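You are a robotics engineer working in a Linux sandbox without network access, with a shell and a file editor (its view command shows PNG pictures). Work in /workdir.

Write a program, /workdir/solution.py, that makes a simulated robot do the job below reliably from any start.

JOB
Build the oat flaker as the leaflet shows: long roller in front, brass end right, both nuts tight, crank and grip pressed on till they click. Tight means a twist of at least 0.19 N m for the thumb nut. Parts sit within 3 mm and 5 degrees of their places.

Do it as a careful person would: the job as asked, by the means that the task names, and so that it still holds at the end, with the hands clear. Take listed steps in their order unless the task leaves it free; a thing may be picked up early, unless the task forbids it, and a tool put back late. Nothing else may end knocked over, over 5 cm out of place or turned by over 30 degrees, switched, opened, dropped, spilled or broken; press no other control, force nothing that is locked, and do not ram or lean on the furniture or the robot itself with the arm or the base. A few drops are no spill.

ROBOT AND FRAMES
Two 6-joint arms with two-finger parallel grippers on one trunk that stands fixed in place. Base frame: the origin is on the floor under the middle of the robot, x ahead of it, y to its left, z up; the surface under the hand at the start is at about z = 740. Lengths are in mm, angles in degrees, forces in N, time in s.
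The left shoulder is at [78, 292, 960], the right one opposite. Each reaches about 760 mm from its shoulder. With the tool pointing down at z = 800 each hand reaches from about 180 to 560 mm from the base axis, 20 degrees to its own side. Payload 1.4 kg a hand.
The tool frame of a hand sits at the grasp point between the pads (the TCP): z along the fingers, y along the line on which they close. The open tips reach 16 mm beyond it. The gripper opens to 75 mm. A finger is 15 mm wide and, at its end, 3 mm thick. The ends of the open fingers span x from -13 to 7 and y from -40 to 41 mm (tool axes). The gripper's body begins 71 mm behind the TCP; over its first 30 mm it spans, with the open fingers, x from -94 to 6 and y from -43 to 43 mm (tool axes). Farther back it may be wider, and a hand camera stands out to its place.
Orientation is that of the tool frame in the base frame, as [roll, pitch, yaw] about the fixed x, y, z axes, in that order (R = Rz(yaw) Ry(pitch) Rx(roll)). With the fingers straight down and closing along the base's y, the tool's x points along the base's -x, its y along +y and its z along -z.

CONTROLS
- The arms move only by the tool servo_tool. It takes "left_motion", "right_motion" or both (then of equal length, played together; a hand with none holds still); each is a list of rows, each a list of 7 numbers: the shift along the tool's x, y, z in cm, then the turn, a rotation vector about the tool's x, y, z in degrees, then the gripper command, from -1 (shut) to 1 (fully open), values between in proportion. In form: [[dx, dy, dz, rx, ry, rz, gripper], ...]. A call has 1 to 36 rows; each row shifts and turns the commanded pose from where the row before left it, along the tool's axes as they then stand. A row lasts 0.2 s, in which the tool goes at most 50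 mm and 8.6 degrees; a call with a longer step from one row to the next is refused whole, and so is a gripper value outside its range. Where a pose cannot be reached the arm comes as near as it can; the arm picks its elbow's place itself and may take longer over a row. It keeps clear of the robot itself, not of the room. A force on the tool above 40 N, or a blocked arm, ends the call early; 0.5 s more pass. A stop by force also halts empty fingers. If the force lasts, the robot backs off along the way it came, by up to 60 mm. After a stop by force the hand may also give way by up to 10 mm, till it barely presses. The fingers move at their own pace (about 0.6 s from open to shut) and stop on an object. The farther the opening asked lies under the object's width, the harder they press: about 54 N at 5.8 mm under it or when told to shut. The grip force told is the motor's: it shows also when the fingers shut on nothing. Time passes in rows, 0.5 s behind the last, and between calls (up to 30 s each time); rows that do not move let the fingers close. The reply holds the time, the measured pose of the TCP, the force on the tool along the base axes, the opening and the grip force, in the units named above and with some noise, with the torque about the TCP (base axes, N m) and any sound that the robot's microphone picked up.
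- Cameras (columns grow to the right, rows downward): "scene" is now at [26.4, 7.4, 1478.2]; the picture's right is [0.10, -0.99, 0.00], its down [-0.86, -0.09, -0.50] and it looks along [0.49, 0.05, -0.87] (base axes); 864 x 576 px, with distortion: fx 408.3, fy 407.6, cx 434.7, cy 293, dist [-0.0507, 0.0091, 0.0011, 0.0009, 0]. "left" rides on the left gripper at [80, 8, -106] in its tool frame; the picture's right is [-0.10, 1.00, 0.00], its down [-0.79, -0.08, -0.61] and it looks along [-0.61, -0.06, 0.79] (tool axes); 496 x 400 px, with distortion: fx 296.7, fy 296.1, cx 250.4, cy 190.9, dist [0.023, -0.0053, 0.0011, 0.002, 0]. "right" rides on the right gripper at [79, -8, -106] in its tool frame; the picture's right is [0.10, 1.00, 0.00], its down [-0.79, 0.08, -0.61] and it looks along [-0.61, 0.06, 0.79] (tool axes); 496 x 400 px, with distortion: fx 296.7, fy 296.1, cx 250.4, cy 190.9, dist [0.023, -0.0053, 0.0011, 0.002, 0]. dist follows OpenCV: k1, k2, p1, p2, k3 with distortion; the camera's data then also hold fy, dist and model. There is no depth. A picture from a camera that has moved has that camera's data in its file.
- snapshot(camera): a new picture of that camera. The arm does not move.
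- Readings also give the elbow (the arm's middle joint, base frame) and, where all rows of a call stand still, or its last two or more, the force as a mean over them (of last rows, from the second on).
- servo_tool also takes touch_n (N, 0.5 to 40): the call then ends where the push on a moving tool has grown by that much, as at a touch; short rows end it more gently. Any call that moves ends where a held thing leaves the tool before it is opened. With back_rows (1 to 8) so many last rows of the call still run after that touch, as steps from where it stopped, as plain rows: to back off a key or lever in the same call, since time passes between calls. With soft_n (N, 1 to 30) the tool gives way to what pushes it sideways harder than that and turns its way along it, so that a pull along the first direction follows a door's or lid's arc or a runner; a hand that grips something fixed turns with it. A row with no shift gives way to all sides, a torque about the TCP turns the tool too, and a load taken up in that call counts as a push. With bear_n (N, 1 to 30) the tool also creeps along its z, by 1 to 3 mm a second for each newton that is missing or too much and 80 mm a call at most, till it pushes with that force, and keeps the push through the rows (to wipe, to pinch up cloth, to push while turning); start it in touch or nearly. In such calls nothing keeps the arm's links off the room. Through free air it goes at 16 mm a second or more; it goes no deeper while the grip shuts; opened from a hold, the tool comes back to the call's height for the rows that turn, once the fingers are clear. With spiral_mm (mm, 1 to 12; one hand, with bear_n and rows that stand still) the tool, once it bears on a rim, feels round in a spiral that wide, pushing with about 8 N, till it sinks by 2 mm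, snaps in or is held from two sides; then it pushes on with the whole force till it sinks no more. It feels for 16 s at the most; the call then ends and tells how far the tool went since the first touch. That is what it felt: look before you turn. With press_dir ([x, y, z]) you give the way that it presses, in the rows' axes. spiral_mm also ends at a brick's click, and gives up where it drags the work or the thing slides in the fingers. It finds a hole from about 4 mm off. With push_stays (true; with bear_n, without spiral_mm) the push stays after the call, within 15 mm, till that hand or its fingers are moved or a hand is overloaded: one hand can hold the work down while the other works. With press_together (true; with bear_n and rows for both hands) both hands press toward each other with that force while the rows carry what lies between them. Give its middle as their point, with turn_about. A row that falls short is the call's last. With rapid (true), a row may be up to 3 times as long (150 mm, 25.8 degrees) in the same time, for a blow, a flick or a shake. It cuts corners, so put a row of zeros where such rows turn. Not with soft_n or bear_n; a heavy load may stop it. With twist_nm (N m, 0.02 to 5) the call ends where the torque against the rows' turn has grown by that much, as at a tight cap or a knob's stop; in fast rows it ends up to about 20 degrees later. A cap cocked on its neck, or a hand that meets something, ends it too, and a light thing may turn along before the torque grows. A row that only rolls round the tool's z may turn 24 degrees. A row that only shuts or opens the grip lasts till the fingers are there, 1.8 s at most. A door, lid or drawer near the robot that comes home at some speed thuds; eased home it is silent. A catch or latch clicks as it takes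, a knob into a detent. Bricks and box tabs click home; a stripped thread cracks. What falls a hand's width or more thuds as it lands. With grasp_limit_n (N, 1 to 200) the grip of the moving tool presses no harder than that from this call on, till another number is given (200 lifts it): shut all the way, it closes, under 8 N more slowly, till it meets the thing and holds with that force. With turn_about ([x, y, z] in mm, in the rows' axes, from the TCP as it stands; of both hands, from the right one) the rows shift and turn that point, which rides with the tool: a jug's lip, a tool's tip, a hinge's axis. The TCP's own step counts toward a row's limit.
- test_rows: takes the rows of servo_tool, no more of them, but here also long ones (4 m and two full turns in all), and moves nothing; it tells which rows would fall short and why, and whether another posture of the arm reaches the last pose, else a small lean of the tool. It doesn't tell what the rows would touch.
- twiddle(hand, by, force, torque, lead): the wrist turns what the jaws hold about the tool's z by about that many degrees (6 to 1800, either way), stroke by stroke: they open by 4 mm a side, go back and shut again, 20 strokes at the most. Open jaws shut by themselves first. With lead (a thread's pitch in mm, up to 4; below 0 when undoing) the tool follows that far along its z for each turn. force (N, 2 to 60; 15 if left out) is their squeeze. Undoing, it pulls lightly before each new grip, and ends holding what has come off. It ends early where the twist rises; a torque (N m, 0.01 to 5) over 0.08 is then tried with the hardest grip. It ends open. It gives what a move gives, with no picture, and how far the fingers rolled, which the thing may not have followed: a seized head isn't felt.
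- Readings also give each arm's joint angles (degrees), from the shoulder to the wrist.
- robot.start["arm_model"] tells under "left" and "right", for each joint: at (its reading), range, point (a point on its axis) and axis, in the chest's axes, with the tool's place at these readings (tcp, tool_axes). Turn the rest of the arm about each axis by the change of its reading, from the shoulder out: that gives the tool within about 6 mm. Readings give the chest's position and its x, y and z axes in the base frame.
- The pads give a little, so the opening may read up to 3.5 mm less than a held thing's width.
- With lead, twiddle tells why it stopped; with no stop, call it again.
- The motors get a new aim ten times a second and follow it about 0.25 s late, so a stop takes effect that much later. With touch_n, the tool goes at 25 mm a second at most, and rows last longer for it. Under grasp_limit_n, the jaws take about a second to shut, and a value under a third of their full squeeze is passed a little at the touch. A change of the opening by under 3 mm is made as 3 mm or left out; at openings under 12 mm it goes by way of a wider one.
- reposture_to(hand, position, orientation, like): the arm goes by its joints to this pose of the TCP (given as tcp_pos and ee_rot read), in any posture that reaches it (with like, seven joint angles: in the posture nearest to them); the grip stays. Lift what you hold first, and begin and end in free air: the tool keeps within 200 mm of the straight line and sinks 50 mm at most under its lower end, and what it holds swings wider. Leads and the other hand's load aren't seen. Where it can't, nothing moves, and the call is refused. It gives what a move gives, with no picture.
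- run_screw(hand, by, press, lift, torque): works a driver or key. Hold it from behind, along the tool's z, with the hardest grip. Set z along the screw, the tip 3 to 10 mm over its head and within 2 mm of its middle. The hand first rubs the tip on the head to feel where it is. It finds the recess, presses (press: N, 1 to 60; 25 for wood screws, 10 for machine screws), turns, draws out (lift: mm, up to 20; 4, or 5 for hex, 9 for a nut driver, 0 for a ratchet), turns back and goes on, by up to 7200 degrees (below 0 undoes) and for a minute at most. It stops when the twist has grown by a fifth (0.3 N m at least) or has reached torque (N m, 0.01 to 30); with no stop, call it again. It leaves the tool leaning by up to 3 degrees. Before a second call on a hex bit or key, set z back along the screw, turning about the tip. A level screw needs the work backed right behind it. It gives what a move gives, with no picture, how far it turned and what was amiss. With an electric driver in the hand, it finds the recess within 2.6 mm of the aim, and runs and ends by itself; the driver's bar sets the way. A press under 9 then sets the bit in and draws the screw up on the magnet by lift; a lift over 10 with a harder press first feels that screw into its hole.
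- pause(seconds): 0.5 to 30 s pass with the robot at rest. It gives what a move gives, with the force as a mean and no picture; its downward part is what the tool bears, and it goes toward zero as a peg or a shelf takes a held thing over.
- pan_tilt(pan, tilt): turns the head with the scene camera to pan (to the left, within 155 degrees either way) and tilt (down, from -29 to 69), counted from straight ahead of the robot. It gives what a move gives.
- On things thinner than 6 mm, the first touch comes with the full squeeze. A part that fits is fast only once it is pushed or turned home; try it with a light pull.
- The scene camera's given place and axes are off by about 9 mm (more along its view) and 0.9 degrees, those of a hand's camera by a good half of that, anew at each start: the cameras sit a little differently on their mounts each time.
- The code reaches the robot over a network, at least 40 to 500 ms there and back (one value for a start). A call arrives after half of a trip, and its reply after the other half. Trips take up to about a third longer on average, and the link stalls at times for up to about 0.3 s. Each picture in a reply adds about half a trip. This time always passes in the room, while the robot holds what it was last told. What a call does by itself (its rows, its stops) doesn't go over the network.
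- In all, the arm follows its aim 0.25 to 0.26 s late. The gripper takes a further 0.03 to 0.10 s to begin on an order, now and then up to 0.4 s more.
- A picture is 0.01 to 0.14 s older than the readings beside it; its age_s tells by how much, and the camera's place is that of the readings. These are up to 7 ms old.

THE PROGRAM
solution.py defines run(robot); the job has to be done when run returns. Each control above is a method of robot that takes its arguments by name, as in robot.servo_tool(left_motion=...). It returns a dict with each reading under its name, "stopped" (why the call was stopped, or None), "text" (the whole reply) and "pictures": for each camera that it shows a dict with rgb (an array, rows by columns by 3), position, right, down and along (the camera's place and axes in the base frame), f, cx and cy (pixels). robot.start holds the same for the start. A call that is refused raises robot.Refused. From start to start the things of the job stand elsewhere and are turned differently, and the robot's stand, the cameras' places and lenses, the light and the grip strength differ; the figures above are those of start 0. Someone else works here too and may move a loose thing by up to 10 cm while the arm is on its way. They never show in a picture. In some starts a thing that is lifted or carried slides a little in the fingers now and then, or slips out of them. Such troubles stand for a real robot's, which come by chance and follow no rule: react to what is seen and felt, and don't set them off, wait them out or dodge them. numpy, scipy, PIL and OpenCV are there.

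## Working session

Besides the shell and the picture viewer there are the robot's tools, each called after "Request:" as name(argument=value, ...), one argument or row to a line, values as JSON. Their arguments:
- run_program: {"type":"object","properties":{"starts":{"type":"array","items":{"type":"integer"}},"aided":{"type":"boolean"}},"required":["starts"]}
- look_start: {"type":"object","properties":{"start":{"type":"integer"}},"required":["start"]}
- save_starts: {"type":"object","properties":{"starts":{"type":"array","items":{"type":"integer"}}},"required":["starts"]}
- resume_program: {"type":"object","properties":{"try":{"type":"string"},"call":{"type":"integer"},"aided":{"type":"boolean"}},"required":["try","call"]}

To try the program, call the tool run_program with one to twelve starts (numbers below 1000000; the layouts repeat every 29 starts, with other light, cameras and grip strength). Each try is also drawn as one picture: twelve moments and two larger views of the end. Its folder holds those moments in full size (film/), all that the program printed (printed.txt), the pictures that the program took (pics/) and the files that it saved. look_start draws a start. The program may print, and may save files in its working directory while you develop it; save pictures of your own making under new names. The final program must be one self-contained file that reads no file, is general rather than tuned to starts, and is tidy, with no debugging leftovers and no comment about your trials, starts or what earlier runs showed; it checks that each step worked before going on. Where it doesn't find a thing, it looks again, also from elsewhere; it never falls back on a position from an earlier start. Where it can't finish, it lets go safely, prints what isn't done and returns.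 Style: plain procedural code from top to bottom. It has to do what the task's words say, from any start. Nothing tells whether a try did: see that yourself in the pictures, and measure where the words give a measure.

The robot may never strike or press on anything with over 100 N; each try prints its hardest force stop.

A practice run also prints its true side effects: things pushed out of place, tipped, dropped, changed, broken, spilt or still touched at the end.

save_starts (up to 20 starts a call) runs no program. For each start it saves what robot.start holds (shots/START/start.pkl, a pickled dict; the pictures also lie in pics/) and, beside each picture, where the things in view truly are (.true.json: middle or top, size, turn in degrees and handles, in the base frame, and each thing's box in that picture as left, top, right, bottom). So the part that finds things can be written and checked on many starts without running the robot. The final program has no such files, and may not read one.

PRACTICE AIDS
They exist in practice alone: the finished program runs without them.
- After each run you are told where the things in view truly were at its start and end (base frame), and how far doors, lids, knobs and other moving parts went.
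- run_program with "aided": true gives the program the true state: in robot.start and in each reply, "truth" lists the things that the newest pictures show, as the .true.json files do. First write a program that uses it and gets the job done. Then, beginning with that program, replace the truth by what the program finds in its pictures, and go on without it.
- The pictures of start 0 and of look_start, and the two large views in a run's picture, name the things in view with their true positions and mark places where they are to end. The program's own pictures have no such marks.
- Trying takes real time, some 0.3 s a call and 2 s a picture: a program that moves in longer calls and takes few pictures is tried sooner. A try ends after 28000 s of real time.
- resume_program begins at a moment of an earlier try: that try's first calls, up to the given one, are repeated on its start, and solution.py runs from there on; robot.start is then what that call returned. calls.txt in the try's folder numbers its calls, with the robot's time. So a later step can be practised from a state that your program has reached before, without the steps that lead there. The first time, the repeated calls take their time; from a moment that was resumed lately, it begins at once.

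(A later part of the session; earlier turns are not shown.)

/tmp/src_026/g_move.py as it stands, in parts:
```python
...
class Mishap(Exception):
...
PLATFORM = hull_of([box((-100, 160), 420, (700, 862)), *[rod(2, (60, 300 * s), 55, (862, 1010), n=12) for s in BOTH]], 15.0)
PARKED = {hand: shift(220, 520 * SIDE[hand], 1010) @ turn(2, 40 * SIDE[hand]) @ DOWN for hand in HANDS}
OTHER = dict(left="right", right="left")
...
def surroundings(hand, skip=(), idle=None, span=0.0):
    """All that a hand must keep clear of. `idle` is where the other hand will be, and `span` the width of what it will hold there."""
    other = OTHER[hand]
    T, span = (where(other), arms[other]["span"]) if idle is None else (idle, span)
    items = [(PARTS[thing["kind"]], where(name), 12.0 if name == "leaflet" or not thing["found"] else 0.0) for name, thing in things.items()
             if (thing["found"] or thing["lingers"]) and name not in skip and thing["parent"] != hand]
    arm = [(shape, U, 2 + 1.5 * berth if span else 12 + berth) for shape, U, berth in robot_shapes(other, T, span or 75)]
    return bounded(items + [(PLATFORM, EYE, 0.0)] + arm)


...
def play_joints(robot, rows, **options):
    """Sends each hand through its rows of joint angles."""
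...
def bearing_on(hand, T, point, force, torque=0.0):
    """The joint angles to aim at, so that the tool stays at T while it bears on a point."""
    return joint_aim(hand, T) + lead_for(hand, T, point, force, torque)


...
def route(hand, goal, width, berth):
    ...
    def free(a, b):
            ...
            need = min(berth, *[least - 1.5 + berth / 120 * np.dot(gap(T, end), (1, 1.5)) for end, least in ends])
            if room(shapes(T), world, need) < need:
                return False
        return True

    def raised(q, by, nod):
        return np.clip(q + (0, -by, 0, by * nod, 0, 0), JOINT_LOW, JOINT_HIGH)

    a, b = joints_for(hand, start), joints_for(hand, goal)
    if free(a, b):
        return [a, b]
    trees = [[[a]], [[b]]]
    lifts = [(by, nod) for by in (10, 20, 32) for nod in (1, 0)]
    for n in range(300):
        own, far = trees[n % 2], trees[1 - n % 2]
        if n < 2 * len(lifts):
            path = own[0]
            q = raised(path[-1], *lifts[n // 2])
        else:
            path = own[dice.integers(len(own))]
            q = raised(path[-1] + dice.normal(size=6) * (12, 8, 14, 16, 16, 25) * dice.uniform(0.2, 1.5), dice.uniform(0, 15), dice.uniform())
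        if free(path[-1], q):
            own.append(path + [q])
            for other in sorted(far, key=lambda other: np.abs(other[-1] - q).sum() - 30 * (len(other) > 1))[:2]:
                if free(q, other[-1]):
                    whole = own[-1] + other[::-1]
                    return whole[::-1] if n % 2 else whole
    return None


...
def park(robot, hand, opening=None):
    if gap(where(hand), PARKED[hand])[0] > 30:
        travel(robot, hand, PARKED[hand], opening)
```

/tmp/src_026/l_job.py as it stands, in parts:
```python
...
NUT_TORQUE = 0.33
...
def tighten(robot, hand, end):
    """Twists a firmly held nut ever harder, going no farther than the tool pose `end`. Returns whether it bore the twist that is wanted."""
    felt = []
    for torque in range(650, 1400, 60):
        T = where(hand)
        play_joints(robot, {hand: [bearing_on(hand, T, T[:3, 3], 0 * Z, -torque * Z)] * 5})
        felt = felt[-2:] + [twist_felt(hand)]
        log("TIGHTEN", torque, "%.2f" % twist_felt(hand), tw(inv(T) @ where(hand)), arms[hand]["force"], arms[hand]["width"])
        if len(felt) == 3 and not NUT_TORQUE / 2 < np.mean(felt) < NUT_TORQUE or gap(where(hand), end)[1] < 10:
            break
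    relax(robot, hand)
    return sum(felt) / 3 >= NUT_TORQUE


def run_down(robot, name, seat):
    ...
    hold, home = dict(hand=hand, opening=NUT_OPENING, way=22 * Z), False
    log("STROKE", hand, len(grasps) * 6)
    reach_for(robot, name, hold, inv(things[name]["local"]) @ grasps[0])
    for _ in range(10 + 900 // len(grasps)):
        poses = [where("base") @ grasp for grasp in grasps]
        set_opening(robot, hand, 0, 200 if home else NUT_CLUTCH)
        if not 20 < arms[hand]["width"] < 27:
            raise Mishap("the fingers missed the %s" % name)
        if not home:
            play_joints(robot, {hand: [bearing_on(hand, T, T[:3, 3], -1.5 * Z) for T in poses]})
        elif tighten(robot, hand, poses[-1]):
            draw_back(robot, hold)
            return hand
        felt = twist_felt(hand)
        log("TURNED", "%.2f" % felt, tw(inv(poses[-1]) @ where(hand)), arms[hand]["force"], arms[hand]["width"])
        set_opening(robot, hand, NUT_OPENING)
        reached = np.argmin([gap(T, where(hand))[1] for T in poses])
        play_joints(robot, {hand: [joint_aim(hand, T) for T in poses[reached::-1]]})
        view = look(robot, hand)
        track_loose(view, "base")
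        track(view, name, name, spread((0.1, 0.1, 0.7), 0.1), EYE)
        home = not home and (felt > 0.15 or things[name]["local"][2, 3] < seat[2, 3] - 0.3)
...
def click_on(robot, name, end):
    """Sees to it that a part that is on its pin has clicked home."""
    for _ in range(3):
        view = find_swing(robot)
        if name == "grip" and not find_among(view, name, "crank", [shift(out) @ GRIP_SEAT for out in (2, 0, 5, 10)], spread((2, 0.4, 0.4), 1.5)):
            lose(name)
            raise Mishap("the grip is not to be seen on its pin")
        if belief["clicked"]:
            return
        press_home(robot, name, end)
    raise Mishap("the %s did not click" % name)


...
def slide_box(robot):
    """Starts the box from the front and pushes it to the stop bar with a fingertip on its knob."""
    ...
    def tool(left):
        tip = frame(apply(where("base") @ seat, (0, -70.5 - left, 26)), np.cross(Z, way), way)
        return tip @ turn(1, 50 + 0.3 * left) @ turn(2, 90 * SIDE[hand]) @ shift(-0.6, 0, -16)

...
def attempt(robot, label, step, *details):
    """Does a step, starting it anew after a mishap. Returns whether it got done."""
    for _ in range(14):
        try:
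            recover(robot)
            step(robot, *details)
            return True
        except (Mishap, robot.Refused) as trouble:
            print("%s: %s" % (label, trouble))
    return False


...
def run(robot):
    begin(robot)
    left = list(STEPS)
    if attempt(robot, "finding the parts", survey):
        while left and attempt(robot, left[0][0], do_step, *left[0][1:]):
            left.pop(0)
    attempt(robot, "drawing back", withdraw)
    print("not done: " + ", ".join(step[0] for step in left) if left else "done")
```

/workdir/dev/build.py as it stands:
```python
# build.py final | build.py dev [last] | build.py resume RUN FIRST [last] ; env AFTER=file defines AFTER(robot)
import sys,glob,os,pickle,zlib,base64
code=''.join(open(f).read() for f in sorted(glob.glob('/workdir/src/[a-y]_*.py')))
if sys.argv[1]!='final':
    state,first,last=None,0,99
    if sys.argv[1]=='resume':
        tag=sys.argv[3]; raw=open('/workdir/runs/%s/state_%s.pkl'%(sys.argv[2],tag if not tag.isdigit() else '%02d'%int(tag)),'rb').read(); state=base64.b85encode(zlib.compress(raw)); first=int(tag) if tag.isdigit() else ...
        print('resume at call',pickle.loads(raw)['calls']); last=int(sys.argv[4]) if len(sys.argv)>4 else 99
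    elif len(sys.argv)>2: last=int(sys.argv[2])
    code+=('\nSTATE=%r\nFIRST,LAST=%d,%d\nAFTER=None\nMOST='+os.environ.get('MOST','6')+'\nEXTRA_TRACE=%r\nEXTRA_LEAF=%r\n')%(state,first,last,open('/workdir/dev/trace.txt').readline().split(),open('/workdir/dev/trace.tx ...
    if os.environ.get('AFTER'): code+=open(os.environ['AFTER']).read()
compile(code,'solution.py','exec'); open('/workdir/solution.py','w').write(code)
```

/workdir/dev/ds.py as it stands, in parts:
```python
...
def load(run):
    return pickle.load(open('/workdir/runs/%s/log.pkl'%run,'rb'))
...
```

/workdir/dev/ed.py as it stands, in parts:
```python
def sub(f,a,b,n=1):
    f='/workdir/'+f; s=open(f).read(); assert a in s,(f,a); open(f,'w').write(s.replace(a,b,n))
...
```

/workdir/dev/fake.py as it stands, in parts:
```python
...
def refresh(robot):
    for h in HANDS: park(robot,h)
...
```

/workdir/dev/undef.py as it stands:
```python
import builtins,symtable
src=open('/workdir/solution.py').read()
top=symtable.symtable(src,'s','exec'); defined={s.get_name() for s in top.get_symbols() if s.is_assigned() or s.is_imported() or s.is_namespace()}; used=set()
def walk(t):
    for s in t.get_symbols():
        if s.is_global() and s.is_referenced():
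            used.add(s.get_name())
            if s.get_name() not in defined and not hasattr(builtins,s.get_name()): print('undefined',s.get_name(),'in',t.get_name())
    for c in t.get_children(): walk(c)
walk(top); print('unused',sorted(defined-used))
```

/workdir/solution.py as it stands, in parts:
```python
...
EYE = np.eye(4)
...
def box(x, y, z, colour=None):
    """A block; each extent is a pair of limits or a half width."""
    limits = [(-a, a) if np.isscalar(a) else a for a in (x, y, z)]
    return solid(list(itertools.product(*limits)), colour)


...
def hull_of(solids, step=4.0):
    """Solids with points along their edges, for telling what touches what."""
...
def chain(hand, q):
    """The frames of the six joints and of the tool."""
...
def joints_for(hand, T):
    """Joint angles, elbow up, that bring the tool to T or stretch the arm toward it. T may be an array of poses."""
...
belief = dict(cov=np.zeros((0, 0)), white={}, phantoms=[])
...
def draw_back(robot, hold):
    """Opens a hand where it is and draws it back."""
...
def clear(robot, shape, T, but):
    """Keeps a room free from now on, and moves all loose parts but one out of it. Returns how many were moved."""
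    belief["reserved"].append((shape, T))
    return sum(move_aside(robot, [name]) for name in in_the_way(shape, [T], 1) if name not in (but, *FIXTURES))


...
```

```bash
cd /workdir && export OMP_NUM_THREADS=1 OPENBLAS_NUM_THREADS=1 && python3 - <<'E'
exec(open('dev/ed.py').read())
sub('src/g_move.py','''PARKED = {''','''MAST = hull_of([box((-70, 60), 60, (862, 1550))], 15.0)
CEILING = 1270.0
PARKED = {''')
sub('src/g_move.py','[(PLATFORM, EYE, 0.0)]','[(PLATFORM, EYE, 0.0), (MAST, EYE, 0.0)]')
sub('src/g_move.py','''    a, b = joints_for(hand, start), joints_for(hand, goal)
''','''    def shortened(corners):
        for i, j in sorted(itertools.combinations(range(len(corners)), 2), key=lambda pair: pair[0] - pair[1]):
            if j > i + 2 and free(corners[i], corners[j]):
                return shortened(corners[:i + 1] + corners[j:])
        return corners

    a, b = joints_for(hand, start), joints_for(hand, goal)
''')
sub('src/g_move.py','''        if free(path[-1], q):''','''        if chain(hand, q)[-1][2, 3] < CEILING and free(path[-1], q):''')
sub('src/g_move.py','''return whole[::-1] if n % 2 else whole''','''return shortened(whole[::-1] if n % 2 else whole)''')
sub('src/l_job.py','50 + 0.3 * left','50 + 0.4 * left')
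sub('src/l_job.py','''Returns whether it bore the twist that is wanted."""''','''Returns the twist that it bore, in N m."""''')
sub('src/l_job.py','''    return sum(felt) / 3 >= NUT_TORQUE
''','''    return sum(felt) / 3
''')
sub('src/l_job.py','''        if not home:
            play_joints(robot, {hand: [bearing_on(hand, T, T[:3, 3], -1.5 * Z) for T in poses]})
        elif tighten(robot, hand, poses[-1]):
            draw_back(robot, hold)
            return hand
''','''        if home:
            borne = tighten(robot, hand, poses[-1])
            if borne >= NUT_TORQUE:
                print("%s: tight, at a twist of %.2f N m" % (name, borne))
                draw_back(robot, hold)
                return hand
        else:
            play_joints(robot, {hand: [bearing_on(hand, T, T[:3, 3], -1.5 * Z) for T in poses]})
''')
sub('src/l_job.py','''        if belief["clicked"]:
            return
''','''        if belief["clicked"]:
            print("%s: clicked home" % name)
            return
''')
sub('src/l_job.py','''    attempt(robot, "drawing back", withdraw)''','''    belief["reserved"].clear()
    attempt(robot, "drawing back", withdraw)''')
sub('src/l_job.py','''except (Mishap, robot.Refused) as trouble:''','''except (Mishap, robot.Refused, ValueError, LookupError) as trouble:''')
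sub('dev/build.py','''compile(code,'solution.py','exec');''','''if sys.argv[1]=='final':
    import ast
    drop={k for n in ast.walk(ast.parse(code)) if isinstance(n,ast.Expr) and isinstance(n.value,ast.Call) and getattr(n.value.func,'id','')=='log' for k in range(n.lineno,n.end_lineno+1)}
    code=''.join(l for k,l in enumerate(code.splitlines(True),1) if k not in drop)
compile(code,'solution.py','exec');''')
E
cat > /tmp/tr.py <<'E'
__name__='x'; exec(open('/workdir/dev/fake.py').read())
_r=route
def route(hand,goal,width,berth):
    t0=time.time(); c=_r(hand,goal,width,berth)
    if not c or len(c)>2: print('  berth',berth,'%.1fs'%(time.time()-t0),c and [chain(hand,q)[-1][:3,3].round().astype(int).tolist() for q in c])
    return c
for i in range(4):
    load('026_start156','04'); print('156'); park(None,'left')
for i in range(4):
    load('026_start152','18'); print('152'); refresh(None); slide_box(None)
E
python3 /tmp/tr.py
```

```text
156
  berth 18.0 0.2s [[416, 99, 893], [452, 94, 969], [212, 510, 1053], [220, 520, 1010]]
156
  berth 18.0 0.2s [[416, 99, 893], [374, 99, 970], [210, 479, 1028], [220, 520, 1010]]
156
  berth 18.0 0.1s [[416, 99, 893], [363, 95, 1089], [212, 510, 1053], [220, 520, 1010]]
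156
  berth 18.0 0.2s [[416, 99, 893], [506, 66, 1026], [220, 520, 1010]]
152
  berth 18.0 1.5s None
  berth 10.0 1.7s None
  berth 5.0 1.5s [[220, -520, 1009], [580, -211, 1027], [549, -103, 844]]
  berth 18.0 1.1s None
  berth 10.0 0.2s [[571, -128, 813], [614, -265, 824], [510, -253, 896], [173, -4, 1009], [207, 5, 912], [230, 46, 817]]
  berth 18.0 0.1s [[297, 22, 849], [257, -25, 949], [212, -510, 1053], [220, -520, 1010]]
  berth 18.0 0.1s [[221, 521, 1010], [179, 467, 1135], [231, 91, 903], [254, 51, 802]]
152
  berth 18.0 1.3s None
  berth 10.0 1.7s None
  berth 5.0 0.6s [[220, -520, 1009], [221, -508, 1015], [574, -158, 970], [549, -103, 844]]
  berth 18.0 1.0s None
  berth 10.0 0.2s [[571, -128, 813], [603, -307, 1050], [187, 14, 1082], [230, 46, 817]]
  berth 18.0 0.1s [[297, 22, 849], [257, -25, 949], [212, -510, 1053], [220, -520, 1010]]
  berth 18.0 0.1s [[221, 521, 1010], [179, 467, 1135], [231, 91, 903], [254, 51, 802]]
152
  berth 18.0 1.1s None
  berth 10.0 1.6s None
  berth 5.0 0.4s [[220, -520, 1009], [634, -176, 1038], [549, -103, 844]]
  berth 18.0 0.8s None
  berth 10.0 0.2s [[571, -128, 813], [630, -305, 916], [139, -77, 964], [185, -33, 958], [230, 46, 817]]
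  berth 18.0 0.1s [[297, 22, 849], [257, -25, 949], [212, -510, 1053], [220, -520, 1010]]
  berth 18.0 0.2s [[221, 521, 1010], [179, 467, 1135], [231, 91, 903], [254, 51, 802]]
152
  berth 18.0 1.2s None
  berth 10.0 1.8s None
  berth 5.0 2.6s NoneTraceback (most recent call last):
  File "/tmp/tr.py", line 10, in <module>
    load('026_start152','18'); print('152'); refresh(None); slide_box(None)
                                                            ~~~~~~~~~^^^^^^
  File "/workdir/src/l_job.py", line 236, in slide_box
    start_box(robot, seat, 59.5)
    ~~~~~~~~~^^^^^^^^^^^^^^^^^^^
  File "/workdir/src/l_job.py", line 216, in start_box
    fit = dict(fetch_for(robot, "box", "base", shift(z=6) @ seat, [106 - short, 7], -Y), leeway=14.0, push=2.0)
               ~~~~~~~~~^^^^^^^^^^^^^^^^^^^^^^^^^^^^^^^^^^^^^^^^^^^^^^^^^^^^^^^^^^^^^^^
  File "/workdir/src/j_handle.py", line 285, in fetch_for
    name, hold = fetch(robot, kind, where(host) @ seat, where(host)[:3, :3] @ out * (gates[0] + 22), **wishes)
                 ~~~~~^^^^^^^^^^^^^^^^^^^^^^^^^^^^^^^^^^^^^^^^^^^^^^^^^^^^^^^^^^^^^^^^^^^^^^^^^^^^^^^^^^^^^^^^
  File "/workdir/src/j_handle.py", line 258, in fetch
    take(robot, name, holds[0], start["out"])
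    ~~~~^^^^^^^^^^^^^^^^^^^^^^^^^^^^^^^^^^^^^
  File "<string>", line 59, in take
  File "/workdir/src/j_handle.py", line 109, in take
    reach_for(robot, name, hold, grasp)
    ~~~~~~~~~^^^^^^^^^^^^^^^^^^^^^^^^^^
  File "<string>", line 50, in reach_for
  File "/workdir/src/j_handle.py", line 75, in reach_for
    travel(robot, hand, outside(hold, where(name) @ grasp), hold["opening"])
    ~~~~~~^^^^^^^^^^^^^^^^^^^^^^^^^^^^^^^^^^^^^^^^^^^^^^^^^^^^^^^^^^^^^^^^^^
  File "/workdir/src/g_move.py", line 239, in travel
    raise Mishap("no free way for the %s hand" % hand)
x.Mishap: no free way for the right hand
```

```bash
cd /workdir && ls && ls src dev && wc -l src/*.py
```

```text
dev
pics
runs
shots
solution.py
src
start0
tr.py
dev:
a5.py
after_21.py
after_g.py
after_k.py
after_survey.py
all.sh
base.py
basefit.py
basefit2.py
best.py
blind.py
build.py
c.py
cl.py
clr.py
cr.py
cr2.py
crop.py
dims.py
ds.py
e1.py
e2.py
e3.py
e4.py
e5.py
ed.py
ehead.py
fake.py
fake2.py
fing.py
fing2.py
geo.py
gin.py
high.py
kin.py
kin2.py
lay.py
lens.py
lg.sh
lib0.py
mc.py
mo.py
models.py
mont.py
multi.py
nuts.py
off.py
oor.py
ov.py
par.pkl
pm.py
pm2.py
rc.py
rec.py
runlist.txt
seat.py
seq.py
shown.py
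slips.py
stage.py
states
sv.py
t.py
t1.py
t2.py
t3.py
top.py
trace.txt
undef.py
wrap.py

src:
a_geom.py
b_model.py
c_arm.py
c_parts.py
d_belief.py
e_vision.py
f_find.py
g_move.py
h_plan.py
i_look.py
j_handle.py
k_base.py
l_job.py
   164 src/a_geom.py
    49 src/b_model.py
    75 src/c_arm.py
   116 src/c_parts.py
   158 src/d_belief.py
   220 src/e_vision.py
   293 src/f_find.py
   261 src/g_move.py
   242 src/h_plan.py
   154 src/i_look.py
   481 src/j_handle.py
   145 src/k_base.py
   301 src/l_job.py
  2659 total
```

```bash
cd /workdir && cat src/g_move.py
```

```text
# ------------------------------------------------------------------ moving

class Mishap(Exception):
    """A step did not go as meant and has to be tried again."""


PLATFORM = hull_of([box((-100, 160), 420, (700, 862)), *[rod(2, (60, 300 * s), 55, (862, 1010), n=12) for s in BOTH]], 15.0)
MAST = hull_of([box((-70, 60), 60, (862, 1550))], 15.0)
CEILING = 1270.0
PARKED = {hand: shift(220, 520 * SIDE[hand], 1010) @ turn(2, 40 * SIDE[hand]) @ DOWN for hand in HANDS}
OTHER = dict(left="right", right="left")
LOW_POINTS = {hand: np.vstack([PALM["points"][:8] + (0, 0, 4), apply(MOUNT[hand], LENS["points"]) + (5, 0, 0)]) for hand in HANDS}
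dice = np.random.default_rng(0)


def reading_in(reply, hand):
    roll, pitch, yaw = reply[hand + "_ee_rot"]
    return shift(*reply[hand + "_tcp_pos"]) @ turn(2, yaw) @ turn(1, pitch) @ turn(0, roll)


def note_sound(reply):
    belief["clicked"] |= any(word in str(reply.get("heard")) for word in ("snap", "click"))


def note_reply(reply):
    for hand, arm in arms.items():
        note_reading(hand, reading_in(reply, hand))
        arm.update(width=reply[hand + "_grip_width"], force=np.array(reply[hand + "_ft_force"]), torque=np.array(reply[hand + "_torque"]))
    note_sound(reply)


def slack(hand, T):
    """How many degrees the tightest joint has to spare with the tool truly at T; below zero T is out of reach."""
    error, foot = arms[hand]["error"], shoulder(hand)
    q = joints_for(hand, foot @ inv(twist(error[15:21])) @ inv(foot) @ T) - np.degrees(error[:6])
    return np.minimum(q - JOINT_LOW, JOINT_HIGH - q).min(-1)


def bounded(items):
    """Shapes with their poses, berths and bounding boxes."""
    points = [apply(T, shape["points"]) for shape, T, _ in items]
    return dict(items=items, low=np.array([P.min(0) for P in points]), high=np.array([P.max(0) for P in points]))


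def load_of(hand, T):
    name = arms[hand]["holds"]
    return [(PARTS[things[name]["kind"]], T @ things[name]["local"], 0.0)] if name else []


def surroundings(hand, skip=(), idle=None, span=0.0):
    """All that a hand must keep clear of. `idle` is where the other hand will be, and `span` the width of what it will hold there."""
    other = OTHER[hand]
    T, span = (where(other), arms[other]["span"]) if idle is None else (idle, span)
    items = [(PARTS[thing["kind"]], where(name), 12.0 if name == "leaflet" or not thing["found"] else 0.0) for name, thing in things.items()
             if (thing["found"] or thing["lingers"]) and name not in skip and thing["parent"] != hand]
    arm = [(shape, U, 2 + 1.5 * berth if span else 12 + berth) for shape, U, berth in robot_shapes(other, T, span or 75)]
    return bounded(items + [(PLATFORM, EYE, 0.0), (MAST, EYE, 0.0)] + arm)


def room(shapes, world, most, floor=TABLE):
    """The least distance from the shapes to the world and the table, as far as it is under `most`."""
    for shape, T, berth in shapes:
        P = apply(T, shape["points"])
        low, high = P.min(0), P.max(0)
        most = min(most, low[2] - floor - berth)
        for k in np.flatnonzero(((world["low"] < high + most + berth + 22) & (world["high"] > low - most - berth - 22)).all(1)):
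            other, U, more = world["items"][k]
            if (world["low"][k] < high + most + berth + more).all() and (world["high"][k] > low - most - berth - more).all():
                most = min(most, clearance(other, U, shape, T, most + berth + more + 0.01) - berth - more)
        if most < -1:
            break
    return most


def play(robot, paths, **options):
    """Sends each hand through its list of aims, one a row, with the opening that is set for it."""
    count = max(len(path) for path in paths.values())
    for first in range(0, count, 36):
        rows = {}
        for hand, path in paths.items():
            arm, rows[hand + "_motion"] = arms[hand], []
            for k in range(first, min(first + 36, count)):
                aim = path[min(k, len(path) - 1)]
                step = untwist(inv(arm["aim"]) @ aim)
                rows[hand + "_motion"].append([*map(float, step[:3] / 10), *map(float, np.degrees(step[3:])), float(arm["opening"] / 37.5 - 1)])
                arm["aim"] = arm["aim"] @ twist(step)
        reply = robot.servo_tool(**rows, **options)
        note_reply(reply)
        lost = [hand for hand, arm in arms.items() if arm["holds"] and (
            arm["width"] < 0.3 * arm["span"] - 0.5 or "(%s hand): the held thing left" % hand in (reply["stopped"] or ""))]
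        if lost or reply["stopped"] or "out of reach" in reply["text"]:
            for hand in paths:
                arms[hand]["aim"] = arms[hand]["reading"]
            for hand in lost:
                lose(arms[hand]["holds"])
                arms[hand].update(holds=None, span=0.0)
            raise Mishap(reply["stopped"] or ("a part slipped out" if lost else "a pose was out of reach"))
    return reply


def lose(name):
    """Notes that a part is no longer where it was believed to be, and may lie on any side. Unless it fell, it may linger there."""
    things[name].update(found=False, fell=True, lingers=things[name]["parent"] not in HANDS)
    lay(name, where(name))


def line(A, B, step, degrees=7.0):
    """Poses along the straight way from A to B, with shorter steps toward the end."""
    distance, angle = gap(A, B)
    n = int(max(distance / step, angle / degrees) * 1.3) + 1
    return [blend(A, B, 1 - (1 - (k + 1) / n) ** 1.3) for k in range(n)]


def joint_aim(hand, goal):
    """The joint angles to aim at, so that the tool truly comes to the goal."""
    return joints_for(hand, reading_for(hand, goal)) + arms[hand]["trail"]


def note_trail(hand, share=1.0):
    """Notes by how much the joints of a hand trail their aims: all of it in free air, a share of it where it might touch something."""
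    arm = arms[hand]
    arm["trail"] = arm["trail"] + share * (joints_for(hand, arm["aim"]) - joints_for(hand, arm["reading"]) - arm["trail"])
    if share == 1:
        arm["free"] = arm["trail"]


def play_joints(robot, rows, **options):
    """Sends each hand through its rows of joint angles."""
    paths = {hand: [arms[hand]["aim"]] for hand in rows}
    for row in zip(*rows.values()):
        goals = {hand: chain(hand, q)[-1] for hand, q in zip(rows, row)}
        count = 1 + int(max(max(np.divide(gap(paths[hand][-1], T), (45, 8.3))) for hand, T in goals.items()))
        for hand, T in goals.items():
            paths[hand] += [blend(paths[hand][-1], T, (k + 1) / count) for k in range(count)]
    return play(robot, {hand: path[1:] for hand, path in paths.items()}, **options)


def glide(robot, hand, goal, step=12.0, shake=False):
    """Moves the tool straight to a goal. A fading shake at the end frees the joints of their friction."""
    rows = [joint_aim(hand, T) for T in line(where(hand), goal, step)]
    if shake:
        rows = rows[:-1] + [rows[-1] + size * FRICTION for size in np.repeat([1.6, -1.35, 1.1, -0.8, 0.5], 2)] + rows[-1:]
    play_joints(robot, {hand: rows})


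def settle(robot, hand, goal, mm=1.2, degrees=0.8, tries=2):
    """Brings the tool closely to a goal in free air."""
    arm = arms[hand]
    for _ in range(tries):
        glide(robot, hand, goal, 9, True)
        distance, angle = gap(where(hand), goal)
        if gap(chain(hand, joints_for(hand, arm["reading"]) + arm["free"])[-1], arm["aim"])[0] > 15:
            arm["trail"] = arm["free"]
            relax(robot, hand)
            raise Mishap("the %s hand met something" % hand)
        note_trail(hand, 0.95 if distance > 2 else 0.6)
        if distance < mm and angle < degrees:
            return


def lead_for(hand, T, point, force, torque=0.0):
    """By how much the aims of the soft joints have to lead for the tool at T to bear on a point with a force (N) and torque (N mm)."""
    frames = chain(hand, joints_for(hand, T))
    return np.array([F[:3, axis] @ (np.cross(point - F[:3, 3], force) + torque) for F, axis in zip(frames, JOINT_AXES)]) / STIFFNESS


def bearing_on(hand, T, point, force, torque=0.0):
    """The joint angles to aim at, so that the tool stays at T while it bears on a point."""
    return joint_aim(hand, T) + lead_for(hand, T, point, force, torque)


def relax(robot, *hands):
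    """Lets hands stop pushing."""
    play_joints(robot, {hand: np.linspace(joints_for(hand, arms[hand]["aim"]), joint_aim(hand, where(hand)), 4)[1:] for hand in hands})


def set_opening(robot, hand, opening, squeeze=200):
    arms[hand]["opening"] = min(opening, 75.0)
    play(robot, {hand: [arms[hand]["aim"]] * 3}, grasp_limit_n=squeeze)


def route(hand, goal, width, berth):
    """Joint angles to pass through on a way to the goal that keeps a berth from all things, or None."""
    world, start = surroundings(hand), where(hand)

    def shapes(T):
        return load_of(hand, T) + robot_shapes(hand, T, width)

    ends = [(T, room(shapes(T), world, berth + 2)) for T in (start, goal)]

    def free(a, b):
        n = int(np.abs(b - a) @ (0.4, 0.4, 0.3, 0.2, 0.2, 0.15) / 1.2) + 1
        for k in sorted(range(1, n + 1), key=lambda k: -(k & -k)):
            T = chain(hand, a + (b - a) * k / n)[-1]
            need = min(berth, *[least - 1.5 + berth / 120 * np.dot(gap(T, end), (1, 1.5)) for end, least in ends])
            if room(shapes(T), world, need) < need:
                return False
        return True

    def raised(q, by, nod):
        return np.clip(q + (0, -by, 0, by * nod, 0, 0), JOINT_LOW, JOINT_HIGH)

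    def shortened(corners):
        for i, j in sorted(itertools.combinations(range(len(corners)), 2), key=lambda pair: pair[0] - pair[1]):
            if j > i + 2 and free(corners[i], corners[j]):
                return shortened(corners[:i + 1] + corners[j:])
        return corners

    a, b = joints_for(hand, start), joints_for(hand, goal)
    if free(a, b):
        return [a, b]
    trees = [[[a]], [[b]]]
    lifts = [(by, nod) for by in (10, 20, 32) for nod in (1, 0)]
    for n in range(300):
        own, far = trees[n % 2], trees[1 - n % 2]
        if n < 2 * len(lifts):
            path = own[0]
            q = raised(path[-1], *lifts[n // 2])
        else:
            path = own[dice.integers(len(own))]
            q = raised(path[-1] + dice.normal(size=6) * (12, 8, 14, 16, 16, 25) * dice.uniform(0.2, 1.5), dice.uniform(0, 15), dice.uniform())
        if chain(hand, q)[-1][2, 3] < CEILING and free(path[-1], q):
            own.append(path + [q])
            for other in sorted(far, key=lambda other: np.abs(other[-1] - q).sum() - 30 * (len(other) > 1))[:2]:
                if free(q, other[-1]):
                    whole = own[-1] + other[::-1]
                    return shortened(whole[::-1] if n % 2 else whole)
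    return None


def travel(robot, hand, goal, opening=None):
    """Moves a hand round all that is in its way, and sets its opening meanwhile."""
    arm = arms[hand]
    width = arm["span"] if arm["holds"] else max(arm["width"], opening or 0)
    corners = route(hand, goal, width, 18.0) or route(hand, goal, width, 10.0) or route(hand, goal, width, 5.0)
    if not corners:
        raise Mishap("no free way for the %s hand" % hand)
    if opening is not None:
        arm["opening"] = min(opening, 75.0)
    if gap(arm["aim"], arm["reading"])[0] > 5:
        arm["aim"] = arm["reading"]
    corners = [joints_for(hand, arm["aim"])] + [joints_for(hand, reading_for(hand, chain(hand, q)[-1])) for q in corners[1:]]
    path, fastest = [arm["aim"]], 30.0 if arm["holds"] else 45.0
    for a, b in zip(corners, corners[1:]):
        poses = [chain(hand, q)[-1] for q in np.linspace(a, b, 2 + int(np.abs(b - a).max() / 0.6))]
        for T, after in zip(poses[1:], poses[2:]):
            distance, angle = gap(path[-1], after)
            if distance > min(fastest, 10 + 0.6 * min(gap(T, end)[0] for end in (poses[0], poses[-1]))) or angle > 8:
                path.append(T)
        path.append(poses[-1])
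    arm["exit"] = None
    play(robot, {hand: path[1:] + path[-1:]})
    arm["exit"] = goal
    note_trail(hand)


def park(robot, hand, opening=None):
    if gap(where(hand), PARKED[hand])[0] > 30:
        travel(robot, hand, PARKED[hand], opening)
```

```bash
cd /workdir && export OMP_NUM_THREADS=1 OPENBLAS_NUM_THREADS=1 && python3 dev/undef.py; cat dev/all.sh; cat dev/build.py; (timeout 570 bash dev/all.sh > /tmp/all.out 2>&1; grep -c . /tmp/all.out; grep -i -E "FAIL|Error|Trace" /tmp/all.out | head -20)
```

```text
unused ['_begin', 'after_tight', 'finger_shape', 'mount_bearing', 'os', 'screw_nut']
cd /workdir; export OMP_NUM_THREADS=1 OPENBLAS_NUM_THREADS=1
python3 dev/fake.py $(seq 0 2 28) > /tmp/a.txt 2>&1 & python3 dev/fake.py $(seq 1 2 28) > /tmp/b.txt 2>&1; wait; cat /tmp/a.txt /tmp/b.txt
# build.py final | build.py dev [last] | build.py resume RUN FIRST [last] ; env AFTER=file defines AFTER(robot)
import sys,glob,os,pickle,zlib,base64
code=''.join(open(f).read() for f in sorted(glob.glob('/workdir/src/[a-y]_*.py')))
if sys.argv[1]!='final':
    state,first,last=None,0,99
    if sys.argv[1]=='resume':
        tag=sys.argv[3]; raw=open('/workdir/runs/%s/state_%s.pkl'%(sys.argv[2],tag if not tag.isdigit() else '%02d'%int(tag)),'rb').read(); state=base64.b85encode(zlib.compress(raw)); first=int(tag) if tag.isdigit() else 0
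        print('resume at call',pickle.loads(raw)['calls']); last=int(sys.argv[4]) if len(sys.argv)>4 else 99
    elif len(sys.argv)>2: last=int(sys.argv[2])
    code+=('\nSTATE=%r\nFIRST,LAST=%d,%d\nAFTER=None\nMOST='+os.environ.get('MOST','6')+'\nEXTRA_TRACE=%r\nEXTRA_LEAF=%r\n')%(state,first,last,open('/workdir/dev/trace.txt').readline().split(),open('/workdir/dev/trace.txt').readlines()[1].split())+open('/workdir/dev/wrap.py').read()
    if os.environ.get('AFTER'): code+=open(os.environ['AFTER']).read()
if sys.argv[1]=='final':
    import ast
    drop={k for n in ast.walk(ast.parse(code)) if isinstance(n,ast.Expr) and isinstance(n.value,ast.Call) and getattr(n.value.func,'id','')=='log' for k in range(n.lineno,n.end_lineno+1)}
    code=''.join(l for k,l in enumerate(code.splitlines(True),1) if k not in drop)
compile(code,'solution.py','exec'); open('/workdir/solution.py','w').write(code)
145
```

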